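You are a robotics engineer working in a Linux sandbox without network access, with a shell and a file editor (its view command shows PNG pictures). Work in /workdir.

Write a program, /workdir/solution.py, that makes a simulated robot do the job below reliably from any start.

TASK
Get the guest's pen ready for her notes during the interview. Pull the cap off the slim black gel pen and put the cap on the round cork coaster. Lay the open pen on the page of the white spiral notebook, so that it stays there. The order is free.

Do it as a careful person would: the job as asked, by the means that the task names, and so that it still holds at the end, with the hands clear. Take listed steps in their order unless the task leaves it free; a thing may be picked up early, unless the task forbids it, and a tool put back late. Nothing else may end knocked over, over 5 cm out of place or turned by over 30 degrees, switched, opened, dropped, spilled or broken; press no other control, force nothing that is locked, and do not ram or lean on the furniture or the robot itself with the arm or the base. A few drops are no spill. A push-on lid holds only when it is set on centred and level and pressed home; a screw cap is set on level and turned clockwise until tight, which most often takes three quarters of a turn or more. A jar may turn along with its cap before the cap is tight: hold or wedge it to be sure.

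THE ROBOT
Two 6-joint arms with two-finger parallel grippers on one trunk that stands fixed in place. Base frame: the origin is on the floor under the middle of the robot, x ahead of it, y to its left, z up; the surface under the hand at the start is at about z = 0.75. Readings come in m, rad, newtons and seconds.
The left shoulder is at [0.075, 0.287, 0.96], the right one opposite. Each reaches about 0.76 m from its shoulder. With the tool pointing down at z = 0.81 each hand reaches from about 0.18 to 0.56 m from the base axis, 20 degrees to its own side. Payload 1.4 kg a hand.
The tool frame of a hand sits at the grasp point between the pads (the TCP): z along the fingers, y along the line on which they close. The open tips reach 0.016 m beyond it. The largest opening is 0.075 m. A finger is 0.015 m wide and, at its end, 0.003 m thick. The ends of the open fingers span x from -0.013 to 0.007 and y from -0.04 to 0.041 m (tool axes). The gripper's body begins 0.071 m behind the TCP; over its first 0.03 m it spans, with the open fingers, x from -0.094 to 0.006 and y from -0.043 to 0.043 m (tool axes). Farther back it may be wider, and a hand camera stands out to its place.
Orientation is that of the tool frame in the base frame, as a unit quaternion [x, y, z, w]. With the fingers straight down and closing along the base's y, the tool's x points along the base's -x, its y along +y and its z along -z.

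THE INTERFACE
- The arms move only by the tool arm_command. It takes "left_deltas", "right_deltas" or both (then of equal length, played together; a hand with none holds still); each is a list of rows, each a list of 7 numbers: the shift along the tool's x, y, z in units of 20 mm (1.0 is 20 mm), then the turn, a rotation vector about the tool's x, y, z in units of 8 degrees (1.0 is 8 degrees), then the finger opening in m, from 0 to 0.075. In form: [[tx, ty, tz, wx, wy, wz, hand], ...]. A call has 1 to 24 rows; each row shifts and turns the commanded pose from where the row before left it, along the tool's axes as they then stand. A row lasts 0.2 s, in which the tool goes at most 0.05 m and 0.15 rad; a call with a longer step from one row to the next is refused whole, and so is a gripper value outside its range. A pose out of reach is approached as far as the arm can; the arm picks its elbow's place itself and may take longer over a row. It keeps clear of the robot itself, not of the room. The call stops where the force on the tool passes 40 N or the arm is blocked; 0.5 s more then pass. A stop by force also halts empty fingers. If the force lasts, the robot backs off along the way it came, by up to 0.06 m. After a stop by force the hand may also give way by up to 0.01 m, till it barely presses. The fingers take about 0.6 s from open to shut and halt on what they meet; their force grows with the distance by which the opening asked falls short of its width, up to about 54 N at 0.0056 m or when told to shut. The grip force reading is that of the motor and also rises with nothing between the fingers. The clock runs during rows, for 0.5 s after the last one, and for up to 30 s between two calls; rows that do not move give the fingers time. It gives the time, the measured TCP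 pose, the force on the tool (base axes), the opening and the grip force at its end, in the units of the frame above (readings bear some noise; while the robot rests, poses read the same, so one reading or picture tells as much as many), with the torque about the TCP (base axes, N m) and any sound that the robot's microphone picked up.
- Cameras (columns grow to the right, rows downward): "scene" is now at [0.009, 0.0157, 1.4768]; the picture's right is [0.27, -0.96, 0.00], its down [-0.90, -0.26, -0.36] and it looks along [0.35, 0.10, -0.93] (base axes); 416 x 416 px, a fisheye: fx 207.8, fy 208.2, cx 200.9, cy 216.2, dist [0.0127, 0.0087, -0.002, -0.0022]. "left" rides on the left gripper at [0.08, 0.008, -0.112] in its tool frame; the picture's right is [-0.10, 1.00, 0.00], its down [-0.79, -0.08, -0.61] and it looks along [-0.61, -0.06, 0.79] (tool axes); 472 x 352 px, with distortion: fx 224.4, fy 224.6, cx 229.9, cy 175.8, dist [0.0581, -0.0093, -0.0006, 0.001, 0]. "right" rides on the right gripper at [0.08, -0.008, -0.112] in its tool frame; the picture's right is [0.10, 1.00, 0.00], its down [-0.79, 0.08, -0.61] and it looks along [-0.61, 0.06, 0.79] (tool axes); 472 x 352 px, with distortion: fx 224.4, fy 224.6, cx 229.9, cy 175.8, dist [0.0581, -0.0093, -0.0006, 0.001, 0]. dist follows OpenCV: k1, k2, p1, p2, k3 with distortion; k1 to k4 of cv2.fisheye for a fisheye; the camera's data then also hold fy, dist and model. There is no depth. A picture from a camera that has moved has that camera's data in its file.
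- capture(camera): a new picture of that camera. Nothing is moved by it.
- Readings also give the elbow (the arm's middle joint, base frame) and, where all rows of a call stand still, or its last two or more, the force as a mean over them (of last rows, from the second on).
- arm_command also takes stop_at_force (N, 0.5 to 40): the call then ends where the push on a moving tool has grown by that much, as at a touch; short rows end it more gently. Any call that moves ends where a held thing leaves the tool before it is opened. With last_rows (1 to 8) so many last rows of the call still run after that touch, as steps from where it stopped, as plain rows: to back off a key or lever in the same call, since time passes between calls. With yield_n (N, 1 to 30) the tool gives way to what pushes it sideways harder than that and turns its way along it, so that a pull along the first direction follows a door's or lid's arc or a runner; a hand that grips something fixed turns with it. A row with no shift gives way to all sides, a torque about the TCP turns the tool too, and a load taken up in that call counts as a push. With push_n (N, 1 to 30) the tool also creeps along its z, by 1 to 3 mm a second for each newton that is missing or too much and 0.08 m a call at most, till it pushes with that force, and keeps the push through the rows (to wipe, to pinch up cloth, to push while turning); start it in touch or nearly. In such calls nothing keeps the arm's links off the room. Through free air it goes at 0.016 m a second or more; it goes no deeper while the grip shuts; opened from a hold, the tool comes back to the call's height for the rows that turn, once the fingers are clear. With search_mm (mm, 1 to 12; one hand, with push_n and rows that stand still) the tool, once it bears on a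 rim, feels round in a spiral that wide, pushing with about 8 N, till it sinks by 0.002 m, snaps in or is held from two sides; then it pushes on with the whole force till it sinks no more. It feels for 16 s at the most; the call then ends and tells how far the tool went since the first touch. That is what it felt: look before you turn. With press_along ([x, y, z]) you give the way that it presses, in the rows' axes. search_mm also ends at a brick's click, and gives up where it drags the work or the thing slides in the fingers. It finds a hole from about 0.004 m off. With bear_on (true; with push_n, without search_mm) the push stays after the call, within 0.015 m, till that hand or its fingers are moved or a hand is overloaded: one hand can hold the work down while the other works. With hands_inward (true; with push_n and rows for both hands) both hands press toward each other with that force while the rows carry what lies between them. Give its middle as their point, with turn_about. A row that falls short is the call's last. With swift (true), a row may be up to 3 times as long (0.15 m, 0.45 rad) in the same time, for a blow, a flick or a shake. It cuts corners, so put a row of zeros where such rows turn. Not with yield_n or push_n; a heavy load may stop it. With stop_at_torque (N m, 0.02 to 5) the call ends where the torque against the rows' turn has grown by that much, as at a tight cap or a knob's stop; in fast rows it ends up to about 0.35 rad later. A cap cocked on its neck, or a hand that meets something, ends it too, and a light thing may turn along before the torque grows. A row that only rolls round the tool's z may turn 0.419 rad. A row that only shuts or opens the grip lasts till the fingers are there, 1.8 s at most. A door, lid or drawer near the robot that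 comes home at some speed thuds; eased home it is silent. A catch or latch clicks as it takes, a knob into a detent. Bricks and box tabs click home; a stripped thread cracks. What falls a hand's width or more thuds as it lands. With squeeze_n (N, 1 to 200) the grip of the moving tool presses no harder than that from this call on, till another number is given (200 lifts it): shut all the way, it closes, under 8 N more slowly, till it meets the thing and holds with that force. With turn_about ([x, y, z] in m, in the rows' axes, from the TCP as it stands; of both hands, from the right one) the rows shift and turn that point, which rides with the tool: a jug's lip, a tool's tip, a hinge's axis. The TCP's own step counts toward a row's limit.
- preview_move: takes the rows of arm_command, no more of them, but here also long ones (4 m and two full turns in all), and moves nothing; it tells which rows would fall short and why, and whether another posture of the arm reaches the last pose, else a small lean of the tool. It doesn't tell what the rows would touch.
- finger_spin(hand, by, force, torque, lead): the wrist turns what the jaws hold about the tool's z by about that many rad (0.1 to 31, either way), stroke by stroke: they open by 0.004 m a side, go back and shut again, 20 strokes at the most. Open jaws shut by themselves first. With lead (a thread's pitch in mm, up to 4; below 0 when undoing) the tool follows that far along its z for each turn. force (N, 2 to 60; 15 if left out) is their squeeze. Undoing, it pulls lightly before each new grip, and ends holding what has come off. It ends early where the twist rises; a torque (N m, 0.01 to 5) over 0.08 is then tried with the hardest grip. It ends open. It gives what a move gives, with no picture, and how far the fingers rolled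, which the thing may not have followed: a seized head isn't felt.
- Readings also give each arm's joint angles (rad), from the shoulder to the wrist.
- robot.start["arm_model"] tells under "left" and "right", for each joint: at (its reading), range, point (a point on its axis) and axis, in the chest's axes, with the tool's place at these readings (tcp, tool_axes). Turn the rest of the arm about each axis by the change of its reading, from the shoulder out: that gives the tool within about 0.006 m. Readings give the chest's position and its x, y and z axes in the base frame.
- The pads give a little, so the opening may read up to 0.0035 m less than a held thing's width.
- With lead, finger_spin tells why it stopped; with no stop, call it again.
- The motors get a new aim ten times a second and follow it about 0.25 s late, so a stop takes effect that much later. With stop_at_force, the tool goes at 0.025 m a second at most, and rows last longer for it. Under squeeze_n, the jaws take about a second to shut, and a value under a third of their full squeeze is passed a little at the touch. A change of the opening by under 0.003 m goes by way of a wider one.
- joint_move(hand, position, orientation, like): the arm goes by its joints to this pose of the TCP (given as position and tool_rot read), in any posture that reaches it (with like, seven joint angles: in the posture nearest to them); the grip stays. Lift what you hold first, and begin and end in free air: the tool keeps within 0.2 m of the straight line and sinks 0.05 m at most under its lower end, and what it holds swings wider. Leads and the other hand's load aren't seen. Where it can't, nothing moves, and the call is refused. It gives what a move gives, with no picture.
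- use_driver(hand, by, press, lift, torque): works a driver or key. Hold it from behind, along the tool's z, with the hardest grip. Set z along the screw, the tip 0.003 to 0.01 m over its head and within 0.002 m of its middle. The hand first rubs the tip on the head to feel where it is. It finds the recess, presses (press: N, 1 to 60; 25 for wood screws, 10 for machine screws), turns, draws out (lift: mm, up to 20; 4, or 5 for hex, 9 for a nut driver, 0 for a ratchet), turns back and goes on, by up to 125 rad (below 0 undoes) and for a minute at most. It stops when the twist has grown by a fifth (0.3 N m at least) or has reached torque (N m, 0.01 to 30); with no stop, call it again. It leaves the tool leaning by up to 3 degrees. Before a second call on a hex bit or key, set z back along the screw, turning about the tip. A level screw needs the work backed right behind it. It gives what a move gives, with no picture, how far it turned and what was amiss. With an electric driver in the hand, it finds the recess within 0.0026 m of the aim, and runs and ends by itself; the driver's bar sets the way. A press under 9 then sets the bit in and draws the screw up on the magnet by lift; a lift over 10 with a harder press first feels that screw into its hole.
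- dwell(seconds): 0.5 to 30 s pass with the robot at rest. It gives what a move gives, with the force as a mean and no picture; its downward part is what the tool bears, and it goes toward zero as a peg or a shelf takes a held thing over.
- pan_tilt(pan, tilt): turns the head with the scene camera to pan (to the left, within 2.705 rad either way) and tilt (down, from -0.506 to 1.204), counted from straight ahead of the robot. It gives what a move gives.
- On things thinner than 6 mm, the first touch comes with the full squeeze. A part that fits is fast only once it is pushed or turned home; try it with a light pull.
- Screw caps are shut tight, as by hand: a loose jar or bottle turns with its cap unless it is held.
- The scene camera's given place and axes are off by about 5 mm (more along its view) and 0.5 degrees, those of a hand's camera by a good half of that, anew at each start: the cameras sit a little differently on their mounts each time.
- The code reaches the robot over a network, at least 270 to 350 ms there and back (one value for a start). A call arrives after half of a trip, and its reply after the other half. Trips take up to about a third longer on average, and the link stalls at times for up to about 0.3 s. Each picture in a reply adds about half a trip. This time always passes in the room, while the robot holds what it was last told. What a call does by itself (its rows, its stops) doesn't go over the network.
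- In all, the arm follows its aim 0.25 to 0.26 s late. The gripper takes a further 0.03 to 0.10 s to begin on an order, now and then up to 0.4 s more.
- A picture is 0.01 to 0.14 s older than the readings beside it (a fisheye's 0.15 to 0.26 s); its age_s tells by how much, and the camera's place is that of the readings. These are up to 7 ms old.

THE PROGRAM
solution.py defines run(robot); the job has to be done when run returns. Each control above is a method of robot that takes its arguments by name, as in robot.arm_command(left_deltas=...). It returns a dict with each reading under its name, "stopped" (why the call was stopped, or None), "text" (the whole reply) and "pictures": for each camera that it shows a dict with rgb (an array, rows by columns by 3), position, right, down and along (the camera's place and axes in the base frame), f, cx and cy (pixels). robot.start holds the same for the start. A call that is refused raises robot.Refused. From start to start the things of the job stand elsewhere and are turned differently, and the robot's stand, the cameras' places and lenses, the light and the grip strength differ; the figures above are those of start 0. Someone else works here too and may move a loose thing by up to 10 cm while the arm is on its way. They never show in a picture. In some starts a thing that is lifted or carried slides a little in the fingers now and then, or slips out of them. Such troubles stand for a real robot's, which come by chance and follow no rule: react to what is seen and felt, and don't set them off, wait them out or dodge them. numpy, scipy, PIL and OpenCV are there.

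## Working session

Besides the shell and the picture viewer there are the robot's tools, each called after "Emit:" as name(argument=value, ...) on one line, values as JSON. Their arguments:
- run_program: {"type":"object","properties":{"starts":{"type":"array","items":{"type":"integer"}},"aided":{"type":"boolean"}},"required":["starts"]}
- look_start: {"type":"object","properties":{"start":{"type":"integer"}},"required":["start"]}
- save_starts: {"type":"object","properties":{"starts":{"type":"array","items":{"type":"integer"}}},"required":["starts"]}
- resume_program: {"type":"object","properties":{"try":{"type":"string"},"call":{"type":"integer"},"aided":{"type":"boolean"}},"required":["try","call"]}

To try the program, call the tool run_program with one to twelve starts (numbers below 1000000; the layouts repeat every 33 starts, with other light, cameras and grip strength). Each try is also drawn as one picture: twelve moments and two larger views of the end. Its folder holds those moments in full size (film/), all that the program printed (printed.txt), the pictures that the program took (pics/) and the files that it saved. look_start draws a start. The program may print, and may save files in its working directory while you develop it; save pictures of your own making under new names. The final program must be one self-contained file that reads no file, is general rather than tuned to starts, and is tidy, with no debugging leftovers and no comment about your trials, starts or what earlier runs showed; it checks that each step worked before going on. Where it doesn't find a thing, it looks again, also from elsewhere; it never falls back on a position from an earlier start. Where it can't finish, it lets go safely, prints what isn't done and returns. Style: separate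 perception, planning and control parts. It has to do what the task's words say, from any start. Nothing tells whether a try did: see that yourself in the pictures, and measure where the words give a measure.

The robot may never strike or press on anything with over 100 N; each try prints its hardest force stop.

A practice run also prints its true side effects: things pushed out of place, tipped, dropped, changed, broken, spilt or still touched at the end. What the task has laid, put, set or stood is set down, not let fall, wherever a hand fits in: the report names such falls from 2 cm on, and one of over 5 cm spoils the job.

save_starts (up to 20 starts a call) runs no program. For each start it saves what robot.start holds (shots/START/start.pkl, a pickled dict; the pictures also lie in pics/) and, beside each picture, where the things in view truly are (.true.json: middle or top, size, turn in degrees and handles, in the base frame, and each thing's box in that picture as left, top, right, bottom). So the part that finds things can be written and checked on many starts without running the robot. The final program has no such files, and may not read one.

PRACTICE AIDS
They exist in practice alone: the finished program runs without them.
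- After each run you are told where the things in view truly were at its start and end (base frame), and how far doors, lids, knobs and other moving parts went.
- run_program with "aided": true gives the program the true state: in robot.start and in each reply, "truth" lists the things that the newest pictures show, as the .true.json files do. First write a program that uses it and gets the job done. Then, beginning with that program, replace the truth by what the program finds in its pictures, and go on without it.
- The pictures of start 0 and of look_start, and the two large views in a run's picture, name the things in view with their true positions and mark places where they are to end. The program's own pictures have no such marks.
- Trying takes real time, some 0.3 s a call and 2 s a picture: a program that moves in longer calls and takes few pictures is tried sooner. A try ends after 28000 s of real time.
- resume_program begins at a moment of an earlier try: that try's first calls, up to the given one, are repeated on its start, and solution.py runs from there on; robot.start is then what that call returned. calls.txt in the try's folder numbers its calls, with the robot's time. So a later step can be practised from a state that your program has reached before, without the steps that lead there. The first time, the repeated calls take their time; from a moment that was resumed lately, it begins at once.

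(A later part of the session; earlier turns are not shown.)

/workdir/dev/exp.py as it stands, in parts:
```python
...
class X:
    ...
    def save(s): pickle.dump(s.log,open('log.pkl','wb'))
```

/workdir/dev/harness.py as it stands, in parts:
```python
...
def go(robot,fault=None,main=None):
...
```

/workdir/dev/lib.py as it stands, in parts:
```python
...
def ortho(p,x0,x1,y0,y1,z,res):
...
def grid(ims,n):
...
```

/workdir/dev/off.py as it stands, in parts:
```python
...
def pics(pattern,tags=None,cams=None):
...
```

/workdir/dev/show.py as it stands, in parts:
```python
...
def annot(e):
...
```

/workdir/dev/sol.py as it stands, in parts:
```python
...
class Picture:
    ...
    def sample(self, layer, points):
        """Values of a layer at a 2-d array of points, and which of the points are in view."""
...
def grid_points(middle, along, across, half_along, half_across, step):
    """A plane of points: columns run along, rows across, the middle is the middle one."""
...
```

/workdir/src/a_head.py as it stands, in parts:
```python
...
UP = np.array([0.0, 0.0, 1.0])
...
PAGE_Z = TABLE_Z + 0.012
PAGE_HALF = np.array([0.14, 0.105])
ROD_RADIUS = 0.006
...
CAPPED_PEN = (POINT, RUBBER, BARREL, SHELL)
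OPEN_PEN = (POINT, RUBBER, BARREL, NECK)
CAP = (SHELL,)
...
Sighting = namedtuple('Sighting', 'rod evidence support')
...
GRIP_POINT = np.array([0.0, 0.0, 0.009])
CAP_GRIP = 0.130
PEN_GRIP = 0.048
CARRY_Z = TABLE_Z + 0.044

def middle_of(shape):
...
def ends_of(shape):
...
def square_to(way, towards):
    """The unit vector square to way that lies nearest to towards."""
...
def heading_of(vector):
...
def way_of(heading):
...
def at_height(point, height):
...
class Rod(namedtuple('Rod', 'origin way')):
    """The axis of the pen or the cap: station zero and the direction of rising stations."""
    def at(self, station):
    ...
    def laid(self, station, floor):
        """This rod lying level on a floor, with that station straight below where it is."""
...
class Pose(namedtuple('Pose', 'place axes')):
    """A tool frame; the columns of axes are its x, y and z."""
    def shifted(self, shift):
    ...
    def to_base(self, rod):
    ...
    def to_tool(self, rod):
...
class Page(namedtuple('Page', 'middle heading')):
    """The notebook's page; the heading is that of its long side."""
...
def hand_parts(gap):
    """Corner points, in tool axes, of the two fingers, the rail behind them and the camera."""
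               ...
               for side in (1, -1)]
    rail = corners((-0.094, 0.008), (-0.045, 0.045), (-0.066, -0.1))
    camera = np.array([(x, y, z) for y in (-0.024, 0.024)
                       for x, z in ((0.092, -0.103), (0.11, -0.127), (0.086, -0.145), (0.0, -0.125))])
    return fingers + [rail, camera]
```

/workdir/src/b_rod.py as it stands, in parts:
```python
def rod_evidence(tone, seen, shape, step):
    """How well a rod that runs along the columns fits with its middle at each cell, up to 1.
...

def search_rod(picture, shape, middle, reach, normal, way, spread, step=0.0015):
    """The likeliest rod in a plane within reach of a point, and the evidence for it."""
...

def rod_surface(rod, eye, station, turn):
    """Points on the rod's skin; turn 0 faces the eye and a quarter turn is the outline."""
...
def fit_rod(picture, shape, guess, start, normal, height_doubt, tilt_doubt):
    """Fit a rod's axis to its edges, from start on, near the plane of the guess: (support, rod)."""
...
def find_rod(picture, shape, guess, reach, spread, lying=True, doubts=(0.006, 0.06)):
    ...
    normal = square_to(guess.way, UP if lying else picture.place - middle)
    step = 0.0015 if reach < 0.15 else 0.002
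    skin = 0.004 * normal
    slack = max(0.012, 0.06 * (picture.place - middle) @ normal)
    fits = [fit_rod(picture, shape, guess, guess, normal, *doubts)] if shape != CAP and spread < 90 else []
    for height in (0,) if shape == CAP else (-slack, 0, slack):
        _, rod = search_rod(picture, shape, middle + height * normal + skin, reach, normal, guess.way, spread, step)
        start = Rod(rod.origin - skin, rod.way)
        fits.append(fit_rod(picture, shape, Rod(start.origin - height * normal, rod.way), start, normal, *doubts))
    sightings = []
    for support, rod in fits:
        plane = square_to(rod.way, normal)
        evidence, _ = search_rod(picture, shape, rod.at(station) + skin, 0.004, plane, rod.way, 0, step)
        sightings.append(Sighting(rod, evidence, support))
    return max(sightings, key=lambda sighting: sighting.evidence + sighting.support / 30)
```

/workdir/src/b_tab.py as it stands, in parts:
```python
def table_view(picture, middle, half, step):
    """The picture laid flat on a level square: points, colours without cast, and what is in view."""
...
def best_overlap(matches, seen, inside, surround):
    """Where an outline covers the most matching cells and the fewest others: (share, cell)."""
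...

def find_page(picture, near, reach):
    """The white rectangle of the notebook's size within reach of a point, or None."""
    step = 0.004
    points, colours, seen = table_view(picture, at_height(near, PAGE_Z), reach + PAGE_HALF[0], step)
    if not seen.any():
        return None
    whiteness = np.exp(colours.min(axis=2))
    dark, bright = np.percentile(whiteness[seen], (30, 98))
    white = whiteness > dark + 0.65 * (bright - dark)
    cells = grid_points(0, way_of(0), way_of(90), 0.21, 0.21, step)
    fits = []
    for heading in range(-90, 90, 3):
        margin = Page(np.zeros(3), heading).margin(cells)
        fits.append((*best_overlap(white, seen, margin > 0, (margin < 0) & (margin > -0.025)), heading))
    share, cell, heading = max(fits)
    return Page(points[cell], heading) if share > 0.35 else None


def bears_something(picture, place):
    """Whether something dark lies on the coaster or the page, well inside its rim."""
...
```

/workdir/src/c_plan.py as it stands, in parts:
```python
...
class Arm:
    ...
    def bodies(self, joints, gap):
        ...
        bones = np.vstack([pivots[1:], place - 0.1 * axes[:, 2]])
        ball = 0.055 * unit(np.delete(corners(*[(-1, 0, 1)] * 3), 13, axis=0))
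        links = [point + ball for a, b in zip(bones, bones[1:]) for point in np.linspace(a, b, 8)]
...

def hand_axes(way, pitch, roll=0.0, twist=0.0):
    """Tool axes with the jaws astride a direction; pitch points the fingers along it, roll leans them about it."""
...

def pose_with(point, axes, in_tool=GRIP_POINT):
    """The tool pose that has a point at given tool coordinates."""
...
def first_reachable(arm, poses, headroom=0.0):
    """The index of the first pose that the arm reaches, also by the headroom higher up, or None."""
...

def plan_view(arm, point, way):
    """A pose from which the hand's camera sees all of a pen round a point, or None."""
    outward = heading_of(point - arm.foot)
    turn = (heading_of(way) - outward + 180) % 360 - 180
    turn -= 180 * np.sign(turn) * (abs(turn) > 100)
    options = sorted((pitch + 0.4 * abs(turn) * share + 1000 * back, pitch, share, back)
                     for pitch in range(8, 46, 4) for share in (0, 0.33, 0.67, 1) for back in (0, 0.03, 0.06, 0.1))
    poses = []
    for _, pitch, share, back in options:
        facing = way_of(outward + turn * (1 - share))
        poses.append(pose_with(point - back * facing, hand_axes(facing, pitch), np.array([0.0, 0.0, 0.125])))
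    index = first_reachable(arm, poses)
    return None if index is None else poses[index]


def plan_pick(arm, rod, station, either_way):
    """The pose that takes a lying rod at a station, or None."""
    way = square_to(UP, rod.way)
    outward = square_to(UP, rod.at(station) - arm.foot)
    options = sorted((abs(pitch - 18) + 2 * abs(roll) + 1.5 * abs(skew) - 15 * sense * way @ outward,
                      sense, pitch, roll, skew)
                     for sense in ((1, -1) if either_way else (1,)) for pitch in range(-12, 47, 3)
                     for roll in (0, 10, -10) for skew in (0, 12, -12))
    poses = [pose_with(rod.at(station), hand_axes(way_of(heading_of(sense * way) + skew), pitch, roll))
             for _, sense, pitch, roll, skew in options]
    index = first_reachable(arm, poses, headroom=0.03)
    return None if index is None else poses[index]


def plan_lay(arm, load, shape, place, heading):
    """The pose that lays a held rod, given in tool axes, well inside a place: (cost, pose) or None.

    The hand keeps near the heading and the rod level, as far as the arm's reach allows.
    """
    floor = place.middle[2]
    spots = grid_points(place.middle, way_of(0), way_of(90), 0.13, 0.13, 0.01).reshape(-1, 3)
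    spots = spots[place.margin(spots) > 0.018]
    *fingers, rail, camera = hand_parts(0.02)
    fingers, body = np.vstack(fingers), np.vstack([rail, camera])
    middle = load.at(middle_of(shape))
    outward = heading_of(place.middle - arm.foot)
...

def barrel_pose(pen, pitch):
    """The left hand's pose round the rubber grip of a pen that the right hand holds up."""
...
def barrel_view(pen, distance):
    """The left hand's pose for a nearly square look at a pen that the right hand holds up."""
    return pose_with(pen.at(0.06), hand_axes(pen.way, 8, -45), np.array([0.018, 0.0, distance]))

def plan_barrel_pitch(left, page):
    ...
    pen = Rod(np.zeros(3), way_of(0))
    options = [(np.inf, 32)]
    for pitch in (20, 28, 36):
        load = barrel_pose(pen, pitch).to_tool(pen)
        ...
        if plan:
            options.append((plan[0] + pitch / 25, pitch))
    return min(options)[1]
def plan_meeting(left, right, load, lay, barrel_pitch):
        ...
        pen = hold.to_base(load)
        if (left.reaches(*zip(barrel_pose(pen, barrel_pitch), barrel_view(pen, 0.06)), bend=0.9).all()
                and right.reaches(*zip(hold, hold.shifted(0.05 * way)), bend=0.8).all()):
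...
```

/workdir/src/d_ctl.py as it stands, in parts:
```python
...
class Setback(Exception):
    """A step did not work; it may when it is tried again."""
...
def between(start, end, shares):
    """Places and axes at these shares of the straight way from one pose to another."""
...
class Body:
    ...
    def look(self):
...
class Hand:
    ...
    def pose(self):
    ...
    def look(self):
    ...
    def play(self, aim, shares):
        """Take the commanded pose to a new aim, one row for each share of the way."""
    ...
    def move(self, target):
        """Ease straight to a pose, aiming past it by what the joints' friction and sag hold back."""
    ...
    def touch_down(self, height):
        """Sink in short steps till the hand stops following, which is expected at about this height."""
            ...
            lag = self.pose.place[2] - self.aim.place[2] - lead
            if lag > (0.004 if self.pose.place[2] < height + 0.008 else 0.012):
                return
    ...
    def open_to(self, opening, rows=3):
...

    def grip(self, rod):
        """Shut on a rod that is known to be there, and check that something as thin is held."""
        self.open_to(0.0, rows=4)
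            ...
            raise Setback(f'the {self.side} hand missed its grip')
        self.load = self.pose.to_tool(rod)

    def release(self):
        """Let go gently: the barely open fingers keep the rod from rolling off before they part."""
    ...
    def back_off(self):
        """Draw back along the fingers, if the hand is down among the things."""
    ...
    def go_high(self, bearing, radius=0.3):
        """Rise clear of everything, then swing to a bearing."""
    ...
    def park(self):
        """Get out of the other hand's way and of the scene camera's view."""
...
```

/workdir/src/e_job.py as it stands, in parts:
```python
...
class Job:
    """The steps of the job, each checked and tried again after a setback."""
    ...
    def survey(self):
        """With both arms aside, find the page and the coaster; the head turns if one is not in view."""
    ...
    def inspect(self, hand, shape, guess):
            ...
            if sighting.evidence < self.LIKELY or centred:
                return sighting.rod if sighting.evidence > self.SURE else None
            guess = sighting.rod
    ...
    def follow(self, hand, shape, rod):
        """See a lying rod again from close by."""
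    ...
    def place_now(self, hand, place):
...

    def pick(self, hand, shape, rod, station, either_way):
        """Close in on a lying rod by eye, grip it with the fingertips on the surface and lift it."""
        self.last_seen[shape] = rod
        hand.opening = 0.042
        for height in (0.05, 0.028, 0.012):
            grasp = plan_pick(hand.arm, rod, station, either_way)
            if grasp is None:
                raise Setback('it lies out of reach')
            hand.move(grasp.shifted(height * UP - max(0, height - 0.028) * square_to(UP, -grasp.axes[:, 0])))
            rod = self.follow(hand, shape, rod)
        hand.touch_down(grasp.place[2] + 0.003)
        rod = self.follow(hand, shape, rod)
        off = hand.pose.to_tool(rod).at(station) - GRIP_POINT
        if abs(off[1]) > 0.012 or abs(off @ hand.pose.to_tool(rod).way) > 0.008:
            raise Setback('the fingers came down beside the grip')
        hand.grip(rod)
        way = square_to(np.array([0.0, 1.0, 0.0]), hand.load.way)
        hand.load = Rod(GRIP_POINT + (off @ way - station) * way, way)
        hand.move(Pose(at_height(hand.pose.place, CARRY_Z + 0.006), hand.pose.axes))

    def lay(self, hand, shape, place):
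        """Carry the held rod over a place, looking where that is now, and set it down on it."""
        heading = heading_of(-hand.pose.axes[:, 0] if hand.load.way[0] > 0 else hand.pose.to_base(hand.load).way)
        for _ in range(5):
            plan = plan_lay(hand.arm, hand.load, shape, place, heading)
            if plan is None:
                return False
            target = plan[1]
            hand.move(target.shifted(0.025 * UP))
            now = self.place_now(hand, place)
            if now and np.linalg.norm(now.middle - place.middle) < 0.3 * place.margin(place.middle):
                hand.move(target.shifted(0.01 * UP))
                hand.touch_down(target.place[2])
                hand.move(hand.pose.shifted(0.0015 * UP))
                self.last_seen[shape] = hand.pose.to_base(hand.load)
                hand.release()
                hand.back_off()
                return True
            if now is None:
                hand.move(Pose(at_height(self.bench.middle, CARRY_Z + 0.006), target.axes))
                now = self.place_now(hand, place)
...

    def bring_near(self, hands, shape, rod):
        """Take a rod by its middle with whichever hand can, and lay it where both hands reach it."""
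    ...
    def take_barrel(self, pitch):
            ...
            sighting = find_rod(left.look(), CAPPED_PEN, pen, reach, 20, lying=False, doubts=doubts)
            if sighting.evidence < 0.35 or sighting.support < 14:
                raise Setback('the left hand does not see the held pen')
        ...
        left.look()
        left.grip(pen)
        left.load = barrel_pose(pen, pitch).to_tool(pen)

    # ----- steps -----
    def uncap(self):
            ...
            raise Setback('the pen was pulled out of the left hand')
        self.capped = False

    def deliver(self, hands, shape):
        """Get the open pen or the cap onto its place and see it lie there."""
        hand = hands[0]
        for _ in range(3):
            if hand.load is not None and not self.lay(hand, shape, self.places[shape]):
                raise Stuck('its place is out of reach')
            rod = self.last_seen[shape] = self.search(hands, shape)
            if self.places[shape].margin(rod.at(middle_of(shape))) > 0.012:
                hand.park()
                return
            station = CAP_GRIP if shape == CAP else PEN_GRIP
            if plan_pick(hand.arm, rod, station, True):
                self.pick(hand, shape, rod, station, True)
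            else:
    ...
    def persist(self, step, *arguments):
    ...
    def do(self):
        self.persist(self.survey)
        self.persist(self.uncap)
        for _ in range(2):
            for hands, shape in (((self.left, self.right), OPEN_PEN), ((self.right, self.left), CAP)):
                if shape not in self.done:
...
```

View /workdir/m.png

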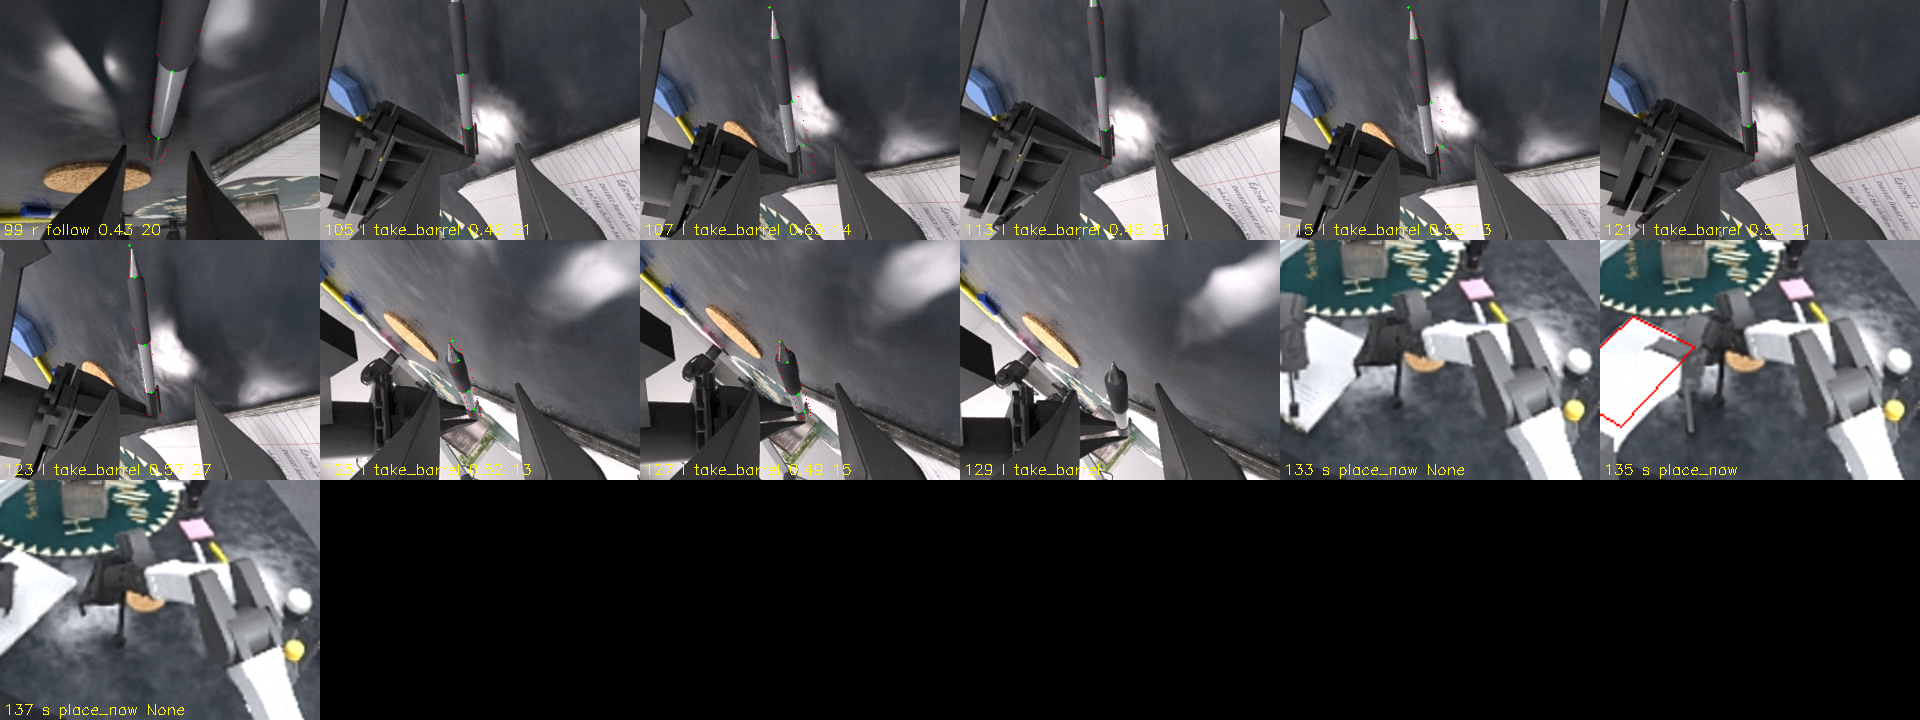

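```bash
cd /workdir/src; cat > ../dev/ed.py <<'E'
def sub(f,a,b,n=1):
    f='/workdir/src/'+f;s=open(f).read();assert s.count(a)==n,(f,a,s.count(a));open(f,'w').write(s.replace(a,b))
def block(f,a,b,new):
    f='/workdir/src/'+f;s=open(f).read();i=s.index(a);j=s.index(b,i+1) if b else len(s);open(f,'w').write(s[:i]+new+s[j:])
E
cd ../dev; python3 - <<'E'
from ed import *
sub('a_head.py',"PEN_GRIP = 0.048","PEN_GRIP = 0.042")
sub('a_head.py',"TABLE_Z + 0.044","TABLE_Z + 0.045")
block('a_head.py',"    camera = np.array([(x","    return fingers +",'''    camera = np.array([(x, y, z) for y in (-0.029, 0.029)
                       for x, z in ((0.097, -0.099), (0.111, -0.118), (0.078, -0.144), (0.0, -0.125))])
''')
block('b_rod.py','def search_rod','def rod_surface','''def search_rod(picture, shape, middle, reach, normal, way, spread, count=1):
    """The likeliest rods in a plane within reach of a point, best first, as (evidence, rod)."""
    step = 0.0015 if reach < 0.15 else 0.002
    half = (shape[-1].end - shape[0].start) / 2
    peaks = []
    for angle in np.arange(-spread, spread + 1, 4):
        along = Rotation.from_rotvec(np.radians(angle) * normal).apply(way)
        points = grid_points(middle, along, np.cross(normal, along), reach + half + 0.03, reach + 0.015, step)
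        evidence = rod_evidence(*picture.sample(picture.tone, points), shape, step)
        evidence[((points - middle) ** 2).sum(axis=2) > reach ** 2] = -1
        cell = np.unravel_index(evidence.argmax(), evidence.shape)
        peaks.append((float(evidence[cell]), Rod(points[cell] - middle_of(shape) * along, along)))
    best = []
    for evidence, rod in sorted(peaks, key=lambda peak: -peak[0]):
        if len(best) < count and all(np.linalg.norm(rod.origin - other.origin) > 0.012 for _, other in best):
            best.append((evidence, rod))
    return best


''')
block('b_rod.py','    step = 0.0015 if reach < 0.15 else 0.002\n    skin',None,'''    skin = 0.004 * normal
    slack = max(0.012, 0.06 * (picture.place - middle) @ normal)
    fits = [fit_rod(picture, shape, guess, guess, normal, *doubts)]
    for height in (-slack, 0, slack):
        for _, rod in search_rod(picture, shape, middle + height * normal + skin, reach, normal, guess.way, spread, 3):
            start = Rod(rod.origin - skin, rod.way)
            fits.append(fit_rod(picture, shape, Rod(start.origin - height * normal, rod.way), start, normal, *doubts))
    sightings = []
    for support, rod in fits:
        plane = square_to(rod.way, normal)
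        [(evidence, _)] = search_rod(picture, shape, rod.at(station) + skin, 0.004, plane, rod.way, 0)
        sightings.append(Sighting(rod, evidence, support))
    return max(sightings, key=lambda sighting: 0.5 * sighting.evidence + sighting.support / 30)


''')
block('c_plan.py','def hand_axes','def pose_with','''def hand_axes(way, pitch, roll=0.0):
    """Tool axes with the jaws astride a direction; pitch points the fingers along it, roll leans them about it."""
    top = square_to(way, UP)
    lean = Rotation.from_euler('XY', [roll, -pitch], degrees=True).as_matrix()
    return np.column_stack([way, np.cross(top, way), top]) @ lean @ np.diag([-1.0, 1.0, -1.0])


def body_clearance(axes):
    """How far the rail and the camera stay above the grip point, if the hand is tilted more than it reads."""
    body = np.vstack(hand_parts(0.0)[2:]) - GRIP_POINT
    return (body @ axes[2] - 0.13 * np.linalg.norm(body, axis=1)).min()


''')
block('c_plan.py','def plan_view','def barrel_pose','''def plan_view(arm, point, way):
    """A pose from which the hand's camera sees all of a pen round a point, or None."""
    outward = heading_of(point - arm.foot)
    turn = (heading_of(way) - outward + 180) % 360 - 180
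    turn -= 180 * np.sign(turn) * (abs(turn) > 100)
    options = sorted((pitch + 0.4 * abs(turn) * share + 0.7 * roll + 600 * back, pitch, roll, share, back)
                     for pitch in range(8, 38, 4) for roll in (0, 10, 20)
                     for share in (0, 0.5, 1) for back in (0, 0.03, 0.06, 0.1))
    poses = []
    for _, pitch, roll, share, back in options:
        facing = way_of(outward + turn * (1 - share))
        axes = hand_axes(facing, pitch, -np.sign(turn) * roll)
        poses.append(pose_with(point - back * facing, axes, np.array([-0.005, 0.0, 0.125])))
    index = first_reachable(arm, poses)
    return None if index is None else poses[index]


def plan_pick(arm, rod, station, either_way):
    """How to lean the hand to take a lying rod at a station, as (turn, pitch, roll), or None."""
    outward = square_to(UP, rod.at(station) - arm.foot)
    options = sorted((abs(pitch - 16) + 2 * max(0, pitch - 25) + roll ** 2 / 10 + abs(skew)
                      - 15 * way_of(heading_of(rod.way) + flip) @ outward, (flip + skew, pitch, roll))
                     for flip in ((0, 180) if either_way else (0,)) for skew in (0, 12, -12)
                     for pitch in range(-11, 38, 3) for roll in (0, 7, -7, 14, -14, 20, -20)
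                     if body_clearance(hand_axes(way_of(0), pitch, roll)) > 0.004)
    index = first_reachable(arm, [pick_pose(rod, station, lean).shifted(0.01 * outward) for _, lean in options], 0.03)
    return None if index is None else options[index][1]


def pick_pose(rod, station, lean):
    turn, pitch, roll = lean
    return pose_with(rod.at(station), hand_axes(way_of(heading_of(rod.way) + turn), pitch, roll))


def plan_lay(arm, load, shape, place, heading):
    """The pose that lays a held rod, given in tool axes, well inside a place: (cost, pose) or None.

    The hand stays upright and near the heading, and the rod level, as far as the arm's reach allows.
    """
    spots = grid_points(place.middle, way_of(0), way_of(90), 0.13, 0.13, 0.01).reshape(-1, 3)
    spots = spots[place.margin(spots) > 0.018]
    fingers = np.vstack(hand_parts(0.015)[:2])
    middle = load.at(middle_of(shape))
    outward = heading_of(place.middle - arm.foot)
    off_centre = np.linalg.norm(spots - place.middle, axis=1) / place.margin(place.middle)
    clearance, lean = (-0.008, 45) if shape == CAP else (0.002, 24)
    options = []
    for facing, pitch, roll in itertools.product([heading, *(outward + np.arange(-80, 81, 20))], range(-12, 49, 4),
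                                                 np.linspace(-lean, lean, 7)):
        axes = hand_axes(way_of(facing), pitch, roll)
        ends = (load.at(ends_of(shape)) - middle) @ axes.T
        rise = max(ROD_RADIUS - ends[:, 2].min(), -((fingers - middle) @ axes[2]).min())
        if rise > 0.021 or body_clearance(axes) < clearance:
            continue
        margin = place.margin(spots[:, None] + ends).min(axis=1)
        places = spots + rise * UP - axes @ middle
        costs = (2 * off_centre + 3 * np.exp(-margin / 0.015) + 80 * rise + 2 * abs(load.way @ axes[2])
                 + abs(facing - heading) / 100 + (roll / 30) ** 2)
        wrists = np.linalg.norm((places - 0.24 * axes[:, 2] - arm.foot)[:, :2], axis=1)
        keep = (margin > 0.004) & (wrists < 0.54)
        options += [(cost, Pose(point, axes)) for cost, point in zip(costs[keep], places[keep])]
    options.sort(key=lambda option: option[0])
    index = first_reachable(arm, [pose for _, pose in options], 0.03)
    return None if index is None else options[index]


''')
sub('c_plan.py',"hand_axes(pen.way, 8, -45), np.array([0.018, 0.0, distance])","hand_axes(pen.way, 10, -45), np.array([0.03 - 0.35 * distance, 0.0, distance])")
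sub('c_plan.py',"for pitch in (20, 28, 36):","for pitch in (20, 24, 28, 32):")
sub('c_plan.py',"[(np.inf, 32)]","[(np.inf, 28)]")
sub('c_plan.py',"pitch / 25, pitch","pitch / 30, pitch")
sub('c_plan.py',"barrel_view(pen, 0.06)), bend=0.9)","barrel_view(pen, 0.055)), bend=0.85)")
block('b_tab.py','def find_page','def bears_something','''def find_page(picture, near, reach):
    """The white rectangle of the notebook's size within reach of a point, or None."""
    step = 0.004
    points, colours, seen = table_view(picture, at_height(near, PAGE_Z), reach + PAGE_HALF[0], step)
    if not seen.any():
        return None
    whiteness = np.exp(colours.min(axis=2))
    dark, bright = np.percentile(whiteness[seen], (30, 98))
    white = whiteness > dark + 0.65 * (bright - dark)
    cells = grid_points(0, way_of(0), way_of(90), 0.21, 0.21, step)
    fits = []
    for heading in range(-90, 90, 3):
        margin = Page(np.zeros(3), heading).margin(cells)
        fits.append((*best_overlap(white, seen, margin > 0, (margin < 0) & (margin > -0.025)), heading))
    share, cell, heading = max(fits)
    return Page(points[cell], heading) if share > 0.2 else None


''')
sub('c_plan.py',"ball = 0.055","ball = 0.048")
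sub('d_ctl.py',"(0.004 if self.pose.place[2] < height + 0.008 else 0.012)","(0.0045 if self.pose.place[2] < height + 0.012 else 0.009)")
block('e_job.py','    def pick(','    def bring_near','''    def pick(self, hand, shape, rod, station, either_way):
        """Close in on a lying rod by eye, grip it with the fingertips on the surface and lift it."""
        self.last_seen[shape] = rod
        lean = plan_pick(hand.arm, rod, station, either_way)
        if lean is None:
            raise Setback('it lies out of reach')
        hand.opening = 0.04
        for height, back in ((0.05, 0.025), (0.028, 0.0), (0.015, 0.0)):
            grasp = pick_pose(rod, station, lean)
            hand.move(grasp.shifted(height * UP + back * square_to(UP, grasp.axes[:, 0])))
            rod = self.follow(hand, shape, rod)
        hand.touch_down(grasp.place[2] + 0.004)
        rod = self.follow(hand, shape, rod)
        seen = hand.pose.to_tool(rod)
        off = seen.at(station) - GRIP_POINT
        if abs(off[1]) > 0.013 or abs(off @ seen.way) > (0.007 if shape == CAPPED_PEN else 0.012):
            raise Setback('the fingers came down beside the grip')
        hand.opening = 0.02
        hand.play(hand.aim.shifted(-0.012 * abs(grasp.axes[2, 1]) * UP), [0.5, 1, 1])
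        way = square_to(np.array([0.0, 1.0, 0.0]), seen.way)
        hand.grip(Rod(GRIP_POINT + (off @ way - station) * way, way))
        hand.move(Pose(at_height(hand.pose.place, CARRY_Z + 0.006), grasp.axes))

    def hover(self, hand, shape, place):
        """Carry the held rod over a place. Gives the pose that would lay it there, or None if there is none."""
        plan = plan_lay(hand.arm, hand.load, shape, place, -25)
        if plan:
            hand.move(plan[1].shifted(0.03 * UP))
            return plan[1]
        return None

    def lay(self, hand, shape, place):
        """Set the held rod down on a place, after a look at where that is now."""
        for _ in range(5):
            target = self.hover(hand, shape, place)
            now = self.place_now(hand, place)
            if now is None:
                raise Setback('the place to lay it on is not to be seen')
            if np.linalg.norm(now.middle - place.middle) > 0.28 * place.margin(place.middle):
                place = self.places[shape] = now
            elif target is None:
                return False
            else:
                hand.move(target.shifted(0.015 * UP))
                hand.touch_down(target.place[2])
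                hand.move(hand.pose.shifted(0.0015 * UP))
                self.last_seen[shape] = hand.pose.to_base(hand.load)
                hand.release()
                hand.back_off()
                return True
        raise Setback('the place to lay it on keeps moving')

''')
sub('e_job.py','''        left.grip(pen)
        left.load = barrel_pose(pen, pitch).to_tool(pen)
''','''        left.grip(barrel_pose(pen, pitch).to_tool(pen))
''')
sub('d_ctl.py','''    def grip(self, rod):
        """Shut on a rod that is known to be there, and check that something as thin is held."""''','''    def grip(self, load):
        """Shut on a rod, given in tool axes, and check that something as thin is held."""''')
sub('d_ctl.py',"self.load = self.pose.to_tool(rod)","self.load = load")
sub('e_job.py','''        self.capped = False

''','''        self.capped = False

    def make_room(self):
        """Part the hands: the right goes aside and the left waits over the page."""
        left, right = self.left, self.right
        if right.load is None:
            right.park()
        elif np.linalg.norm(right.pose.place - left.pose.place) < 0.16:
            right.move(right.pose.shifted(0.07 * way_of(-100)))
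        if left.load is None:
            left.park()
        else:
            self.hover(left, OPEN_PEN, self.places[OPEN_PEN])

''')
sub('e_job.py',"        self.persist(self.uncap)\n","        self.persist(self.uncap)\n        self.persist(self.make_room)\n")
sub('e_job.py',"(((self.left, self.right), OPEN_PEN), ((self.right, self.left), CAP))","(((self.right, self.left), CAP), ((self.left, self.right), OPEN_PEN))")
sub('e_job.py',"return sighting.rod if sighting.evidence > self.SURE else None","return sighting.rod if sighting.evidence + sighting.support / 30 > 1.15 else None")
sub('e_job.py',"if sighting.evidence < 0.35 or sighting.support < 14:","if sighting.support < 16:")
E
sh build.sh; cat > ../solution.py <<'E'
import sys; sys.path.insert(0,'/workdir/dev')
import harness, numpy as np
S=harness.S
def main(x):
    j=S.Job(x);L,R=j.left,j.right
    j.persist(j.survey);j.persist(j.uncap);j.persist(j.make_room)
    if R.load is not None:
        a,ax=S.between(R.pose,S.plan_lay(R.arm,R.load,S.CAP,j.places[S.CAP],-25)[1].shifted(.03*S.UP),[(x.r['time']*7.3)%1*.6]);R.move(S.Pose(a[0],ax[0]))
        cap=R.pose.to_base(R.load);R.load=None;R.open_to(.03)
    else: cap=j.last_seen[S.CAP]
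    cap=cap.laid(.123,.75)
    for sh,dh in ((0,0),(.05,40)):
        R.opening=.075;R.back_off();R.move(S.plan_view(R.arm,cap.at(.123)-sh*S.way_of(0),S.way_of(S.heading_of(cap.way)+dh)));R.look()
    t=x.T['pen cap'];w=S.way_of(t['yaw']+90);rod=S.Rod(np.array(t['centre'])-.13*w,w);print('drop',np.round(cap.at(.13),3),t['centre'],t['tilt'])
    lean=S.plan_pick(R.arm,rod,.13,True)
    if lean:
      for h in (.05,.025):
        R.opening=.04;R.move(S.pick_pose(rod,.13,lean).shifted(h*S.UP));R.look()
    R.go_high(20,.33);R.look();R.park()
    if L.load is not None: j.persist(j.deliver,(L,R),S.OPEN_PEN)
    j.survey()
def run(robot): harness.go(robot,main=main)
E
```

```text
(no output)
```

Emit:
run_program(starts=[29,5,7,10,14,17], aided=true)

```text
start 29: the program ran to its end; ended at 183 s after 74 calls; force stops 0; side effects: none; picture: runs/009_start29/film.png
truly, at the start (base frame, m): gel pen middle [0.57, -0.089, 0.755], turned -120.0 degrees; coaster middle [0.685, -0.212, 0.753], turned -81.0 degrees; spiral notebook middle [0.701, 0.077, 0.761], turned 45.0 degrees; water bottle middle [0.34, -0.38, 0.856], turned 20.0 degrees; pen cap middle [0.632, -0.126, 0.756], turned -120.0 degrees; sponge middle [0.65, -0.44, 0.766]
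truly, at the end (base frame, m): gel pen middle [0.662, 0.1, 0.768], turned 59.0 degrees; coaster middle [0.685, -0.212, 0.753], turned -81.0 degrees; spiral notebook middle [0.701, 0.077, 0.761], turned 45.0 degrees; lid middle [0.34, -0.38, 0.96], turned 20.0 degrees; water bottle middle [0.34, -0.38, 0.856], turned 20.0 degrees; tall glass middle [0.41, -0.48, 0.825], turned 0.0 degrees; mug middle [0.42, -0.64, 0.797], turned -160.0 degrees; dial middle [0.57, -0.57, 0.798], turned to 0.0 degrees (shut 0.0, open 355.0); kitchen timer middle [0.57, -0.57, 0.767], turned 10.0 degrees
truly, parts that move: dial turns from 0 (shut) to 355 (open) degrees: 0 at the start, 0 to 0 on the way, 0 at the end; guest boom arm turns from 0 (shut) to 45 (open) degrees: -0 at the start, -0 to -0 on the way, -0 at the end; guest boom forearm turns from 0 (shut) to 45 (open) degrees: -0 at the start, -0 to -0 on the way, -0 at the end; guest shock mount turns from 0 (shut) to 20 (open) degrees: -0 at the start, -0 to -0 on the way, -0 at the end; guest pop screen turns from 0 (shut) to 150 (open) degrees: -0 at the start, -0 to -0 on the way, -0 at the end; guest microphone clamp slides from -2 (shut) to 3 (open) mm: -0 at the start, -0 to -0 on the way, -0 at the end
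drop [ 0.667 -0.181  0.756] [0.622, -0.108, 0.755] 90
calls 74 t 182 cpu 18

start 5: the program ran to its end; ended at 180 s after 77 calls; force stops 0; side effects: none; picture: runs/009_start5/film.png
truly, at the start (base frame, m): gel pen middle [0.52, -0.139, 0.755], turned -120.0 degrees; coaster middle [0.513, -0.319, 0.753], turned 76.0 degrees; spiral notebook middle [0.651, 0.027, 0.761], turned 45.0 degrees; water bottle middle [0.29, -0.43, 0.856], turned 20.0 degrees; pen cap middle [0.582, -0.176, 0.756], turned -120.0 degrees; tall glass middle [0.36, -0.53, 0.825], turned 0.0 degrees; sponge middle [0.6, -0.49, 0.766]; marker pen cap middle [0.693, -0.435, 0.759], turned 85.0 degrees; dial middle [0.52, -0.62, 0.798], turned to 0.0 degrees (shut 0.0, open 355.0); kitchen timer middle [0.52, -0.62, 0.767], turned 10.0 degrees; highlighter cap middle [0.684, -0.504, 0.759], turned 98.0 degrees; marker pen middle [0.74, -0.44, 0.758], turned 85.0 degrees
truly, at the end (base frame, m): gel pen middle [0.634, 0.033, 0.768], turned -115.0 degrees; coaster middle [0.513, -0.319, 0.753], turned 76.0 degrees; spiral notebook middle [0.651, 0.027, 0.761], turned 45.0 degrees; lid middle [0.29, -0.43, 0.96], turned 20.0 degrees; water bottle middle [0.29, -0.43, 0.856], turned 20.0 degrees; tall glass middle [0.36, -0.53, 0.825], turned 0.0 degrees; mug middle [0.37, -0.69, 0.797], turned -160.0 degrees; dial middle [0.52, -0.62, 0.798], turned to 0.0 degrees (shut 0.0, open 355.0); kitchen timer middle [0.52, -0.62, 0.767], turned 10.0 degrees; sponge middle [0.6, -0.49, 0.766]; pen cap middle [0.513, -0.254, 0.755], turned -98.0 degrees
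truly, parts that move: dial turns from 0 (shut) to 355 (open) degrees: 0 at the start, 0 to 0 on the way, 0 at the end; guest boom forearm turns from 0 (shut) to 45 (open) degrees: -0 at the start, -0 to -0 on the way, -0 at the end; guest boom arm turns from 0 (shut) to 45 (open) degrees: -0 at the start, -0 to -0 on the way, -0 at the end; guest shock mount turns from 0 (shut) to 20 (open) degrees: -0 at the start, -0 to -0 on the way, -0 at the end; guest pop screen turns from 0 (shut) to 150 (open) degrees: -0 at the start, -0 to -0 on the way, -0 at the end
drop [ 0.55  -0.27   0.756] [0.513, -0.254, 0.755] 90
calls 77 t 180 cpu 17

start 7: the program ran to its end; ended at 186 s after 78 calls; force stops 0; side effects: none; picture: runs/009_start7/film.png
truly, at the start (base frame, m): gel pen middle [0.52, -0.139, 0.755], turned -120.0 degrees; coaster middle [0.463, -0.327, 0.753], turned -79.0 degrees; spiral notebook middle [0.651, 0.027, 0.761], turned 45.0 degrees; lid middle [0.29, -0.43, 0.96], turned 20.0 degrees; water bottle middle [0.29, -0.43, 0.856], turned 20.0 degrees; tall glass middle [0.36, -0.53, 0.825], turned 0.0 degrees; mug middle [0.37, -0.69, 0.797], turned -160.0 degrees; dial middle [0.52, -0.62, 0.798], turned to 0.0 degrees (shut 0.0, open 355.0); kitchen timer middle [0.52, -0.62, 0.767], turned 10.0 degrees; sponge middle [0.6, -0.49, 0.766]; pen cap middle [0.582, -0.176, 0.756], turned -120.0 degrees
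truly, at the end (base frame, m): gel pen middle [0.638, 0.004, 0.768], turned -117.0 degrees; coaster middle [0.429, -0.243, 0.753], turned -76.0 degrees; spiral notebook middle [0.651, 0.027, 0.761], turned 45.0 degrees; lid middle [0.29, -0.43, 0.96], turned 20.0 degrees; water bottle middle [0.29, -0.43, 0.856], turned 20.0 degrees; tall glass middle [0.36, -0.53, 0.825], turned 0.0 degrees; mug middle [0.37, -0.69, 0.797], turned -160.0 degrees; dial middle [0.52, -0.62, 0.798], turned to 0.0 degrees (shut 0.0, open 355.0); kitchen timer middle [0.52, -0.62, 0.767], turned 10.0 degrees; sponge middle [0.6, -0.49, 0.766]; pen cap middle [0.53, -0.254, 0.755], turned -99.0 degrees
truly, parts that move: dial turns from 0 (shut) to 355 (open) degrees: 0 at the start, 0 to 0 on the way, 0 at the end; guest boom forearm turns from 0 (shut) to 45 (open) degrees: -0 at the start, -0 to -0 on the way, -0 at the end; guest boom arm turns from 0 (shut) to 45 (open) degrees: -0 at the start, -0 to -0 on the way, -0 at the end; guest shock mount turns from 0 (shut) to 20 (open) degrees: -0 at the start, -0 to -0 on the way, -0 at the end; guest pop screen turns from 0 (shut) to 150 (open) degrees: -0 at the start, -0 to -0 on the way, -0 at the end
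drop [ 0.565 -0.242  0.756] [0.53, -0.254, 0.755] 90
calls 78 t 185 cpu 17

start 10: the program ran to its end; ended at 271 s after 120 calls; force stops 0; side effects: none; picture: runs/009_start10/film.png
truly, at the start (base frame, m): gel pen middle [0.52, -0.089, 0.755], turned -120.0 degrees; coaster middle [0.513, -0.317, 0.753], turned 2.0 degrees; spiral notebook middle [0.651, 0.077, 0.761], turned 45.0 degrees; water bottle middle [0.29, -0.38, 0.856], turned 20.0 degrees; pen cap middle [0.582, -0.126, 0.756], turned -120.0 degrees; sponge middle [0.6, -0.44, 0.766]; marker pen cap middle [0.693, -0.385, 0.759], turned 85.0 degrees
truly, at the end (base frame, m): gel pen middle [0.643, 0.092, 0.768], turned -113.0 degrees; coaster middle [0.513, -0.317, 0.753], turned 2.0 degrees; spiral notebook middle [0.651, 0.077, 0.761], turned 45.0 degrees; lid middle [0.29, -0.38, 0.96], turned 20.0 degrees; water bottle middle [0.29, -0.38, 0.856], turned 20.0 degrees; tall glass middle [0.36, -0.48, 0.825], turned 0.0 degrees; mug middle [0.37, -0.64, 0.797], turned -160.0 degrees; dial middle [0.52, -0.57, 0.798], turned to 0.0 degrees (shut 0.0, open 355.0); kitchen timer middle [0.52, -0.57, 0.767], turned 10.0 degrees; sponge middle [0.6, -0.44, 0.766]
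truly, parts that move: guest pop screen turns from 0 (shut) to 150 (open) degrees: -0 at the start, -0 to -0 on the way, -0 at the end; dial turns from 0 (shut) to 355 (open) degrees: 0 at the start, 0 to 0 on the way, 0 at the end; guest boom forearm turns from 0 (shut) to 45 (open) degrees: -0 at the start, -0 to -0 on the way, -0 at the end; guest boom arm turns from 0 (shut) to 45 (open) degrees: -0 at the start, -0 to -0 on the way, -0 at the end; guest shock mount turns from 0 (shut) to 20 (open) degrees: -0 at the start, -0 to -0 on the way, -0 at the end
Trying again: the right hand lost its hold.
Trying again: the right hand lost its hold.
drop [ 0.596 -0.187  0.756] [0.577, -0.167, 0.755] 90
calls 120 t 270 cpu 30

start 14: the program ran to its end; ended at 205 s after 87 calls; force stops 0; side effects: none; picture: runs/009_start14/film.png
truly, at the start (base frame, m): gel pen middle [0.52, -0.189, 0.755], turned -120.0 degrees; coaster middle [0.685, -0.308, 0.753], turned -135.0 degrees; spiral notebook middle [0.651, -0.023, 0.761], turned 45.0 degrees; pen cap middle [0.582, -0.226, 0.756], turned -120.0 degrees; water bottle middle [0.29, -0.48, 0.856], turned 20.0 degrees
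truly, at the end (base frame, m): gel pen middle [0.606, -0.013, 0.768], turned -116.0 degrees; coaster middle [0.685, -0.308, 0.753], turned -135.0 degrees; spiral notebook middle [0.651, -0.023, 0.761], turned 45.0 degrees; lid middle [0.29, -0.48, 0.96], turned 20.0 degrees; water bottle middle [0.29, -0.48, 0.856], turned 20.0 degrees; tall glass middle [0.36, -0.58, 0.825], turned 0.0 degrees; mug middle [0.37, -0.74, 0.797], turned -160.0 degrees; dial middle [0.52, -0.67, 0.798], turned to 0.0 degrees (shut 0.0, open 355.0); kitchen timer middle [0.52, -0.67, 0.767], turned 10.0 degrees; sponge middle [0.6, -0.54, 0.766]
truly, parts that move: dial turns from 0 (shut) to 355 (open) degrees: 0 at the start, 0 to 0 on the way, 0 at the end; guest boom forearm turns from 0 (shut) to 45 (open) degrees: -0 at the start, -0 to -0 on the way, -0 at the end; guest boom arm turns from 0 (shut) to 45 (open) degrees: -0 at the start, -0 to -0 on the way, -0 at the end; guest shock mount turns from 0 (shut) to 20 (open) degrees: -0 at the start, -0 to -0 on the way, -0 at the end; guest pop screen turns from 0 (shut) to 150 (open) degrees: -0 at the start, -0 to -0 on the way, -0 at the end; guest microphone clamp slides from -2 (shut) to 3 (open) mm: -0 at the start, -0 to -0 on the way, -0 at the end
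drop [ 0.615 -0.266  0.756] [0.589, -0.259, 0.757] 90
calls 87 t 204 cpu 22

start 17: the program ran to its end; ended at 195 s after 81 calls; force stops 0; side effects: none; picture: runs/009_start17/film.png
truly, at the start (base frame, m): gel pen middle [0.47, -0.139, 0.755], turned -120.0 degrees; coaster middle [0.621, -0.334, 0.753], turned -112.0 degrees; spiral notebook middle [0.601, 0.027, 0.761], turned 45.0 degrees; lid middle [0.24, -0.43, 0.96], turned 20.0 degrees; water bottle middle [0.24, -0.43, 0.856], turned 20.0 degrees; pen cap middle [0.532, -0.176, 0.756], turned -120.0 degrees; guest pop screen middle [0.716, 0.281, 1.06], turned to -0.0 degrees (shut 0.0, open 150.0); tall glass middle [0.31, -0.53, 0.825], turned 0.0 degrees; guest microphone middle [0.786, 0.244, 0.982], turned -28.0 degrees; guest shock mount middle [0.802, 0.222, 0.954], turned to -0.0 degrees (shut 0.0, open 20.0)
truly, at the end (base frame, m): gel pen middle [0.603, 0.022, 0.768], turned -115.0 degrees; coaster middle [0.621, -0.334, 0.753], turned -112.0 degrees; spiral notebook middle [0.601, 0.027, 0.761], turned 45.0 degrees; lid middle [0.24, -0.43, 0.96], turned 20.0 degrees; water bottle middle [0.24, -0.43, 0.856], turned 20.0 degrees; tall glass middle [0.31, -0.53, 0.825], turned 0.0 degrees; mug middle [0.32, -0.69, 0.797], turned -160.0 degrees; dial middle [0.47, -0.62, 0.798], turned to 0.0 degrees (shut 0.0, open 355.0); kitchen timer middle [0.47, -0.62, 0.767], turned 10.0 degrees; sponge middle [0.55, -0.49, 0.766]; highlighter cap middle [0.634, -0.504, 0.759], turned 98.0 degrees; marker pen cap middle [0.643, -0.435, 0.759], turned 85.0 degrees
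truly, parts that move: guest pop screen turns from 0 (shut) to 150 (open) degrees: -0 at the start, -0 to -0 on the way, -0 at the end; guest shock mount turns from 0 (shut) to 20 (open) degrees: -0 at the start, -0 to -0 on the way, -0 at the end; dial turns from 0 (shut) to 355 (open) degrees: 0 at the start, 0 to 0 on the way, 0 at the end; guest boom forearm turns from 0 (shut) to 45 (open) degrees: -0 at the start, -0 to -0 on the way, -0 at the end; guest boom arm turns from 0 (shut) to 45 (open) degrees: -0 at the start, -0 to -0 on the way, -0 at the end
drop [ 0.598 -0.255  0.756] [0.571, -0.217, 0.755] 90
calls 81 t 194 cpu 16
```

```bash
cd /workdir/dev; python3 show.py '009*' 0:999 ''  >/dev/null; python3 - <<'E'
from show import *
P=[e for e in pics('009*') if e['tag']=='']
save(grid([annot(P[5*i+j]) for j in (0,1,2,3) for i in range(6)],6),'/workdir/m.png')
ims=[]
for d in sorted(glob.glob('/workdir/runs/009*')):
    P=list(pics(d.split('/')[-1],['survey']));c=P[-1]['T']['pen cap']['centre']
    a,b=[ortho(e['pic'],c[0]-.15,c[0]+.15,c[1]-.15,c[1]+.15,.756,.0015).astype(float) for e in (P[0],P[-1])]
    ims.append(np.vstack([b,128+200*np.log((b+8)/(a+8))]))
save(grid(ims,6),'/workdir/m2.png')
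E
python3 tr.py 009_start10 14:52 "pen cap" | grep -v "search\|inspect\|travel"
```

```text
14 r pick/move (580,-131) 793.1 e(0,-0,2) g40.0 F1 el0.84 cap(582,-126,756) 
16 r pick/move (584,-127) 777.9 e(1,2,1) g40.0 F0 el0.79 cap(582,-126,756) 
18 r pick/touch_down (586,-126) 777.2  g40.0 F1 el0.79 cap(582,-126,756) 
19 r pick/touch_down (586,-126) 774.4  g40.0 F1 el0.79 cap(582,-126,756) 
20 r pick/touch_down (587,-125) 773.1  g40.0 F1 el0.80 cap(582,-126,756) 
21 r pick/touch_down (587,-125) 769.9  g40.0 F2 el0.80 cap(582,-126,756) 
22 r pick/touch_down (587,-126) 767.2  g40.1 F3 el0.81 cap(582,-126,756) 
23 r pick/touch_down (587,-125) 767.1  g40.0 F4 el0.81 cap(582,-126,756) 
25 r uncap/pick (585,-128) 765.4  g20.1 F4 el0.81 cap(582,-126,756) 
26 r grip/open_to (585,-128) 764.7  g12.5 F3 el0.82 cap(582,-126,756) 
27 r pick/move (586,-129) 797.9  g0.0 F-0 el0.72 cap(579,-129,756) stopped in row 9 (right hand): the held thing left the tool; the comma
28 r back_off/open_to (586,-128) 797.9  g30.0 F1 el0.72 cap(579,-129,756) 
29 r back_off/move (571,-125) 868.7 e(1,1,3) g30.0 F-2 el0.70 cap(579,-129,756) 
32 r pick/move (551,-116) 815.1 e(-0,0,3) g40.0 F-0 el1.03 cap(579,-129,756) 
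34 r pick/move (576,-134) 791.2 e(-1,-1,1) g40.0 F1 el0.89 cap(579,-129,756) 
36 r pick/move (578,-130) 778.0 e(-1,0,-1) g40.0 F0 el0.86 cap(579,-129,756) 
38 r pick/touch_down (581,-129) 777.2  g40.0 F-0 el0.85 cap(579,-129,756) 
39 r pick/touch_down (582,-129) 776.3  g40.0 F2 el0.85 cap(579,-129,756) 
40 r pick/touch_down (583,-129) 773.3  g40.0 F2 el0.85 cap(579,-129,756) 
41 r pick/touch_down (583,-128) 770.9  g40.0 F2 el0.85 cap(579,-129,756) 
43 r uncap/pick (584,-128) 769.9  g20.0 F2 el0.86 cap(583,-121,756) 
44 r grip/open_to (586,-126) 770.5  g9.3 F3 el0.85 cap(583,-122,757) 
45 r pick/move (586,-126) 798.9  g0.0 F1 el0.70 cap(575,-133,757) stopped in row 7 (right hand): the held thing left the tool; the comma
46 r back_off/open_to (586,-126) 798.8  g30.0 F-0 el0.70 cap(575,-133,757) 
47 r back_off/move (572,-122) 864.8 e(2,0,-2) g30.0 F-2 el0.65 cap(575,-133,757) 
50 r pick/move (549,-119) 814.2 e(1,0,1) g40.0 F0 el1.06 cap(575,-133,757) 
52 r pick/move (572,-135) 790.3 e(-2,1,0) g40.0 F0 el0.93 cap(575,-133,757) 
```

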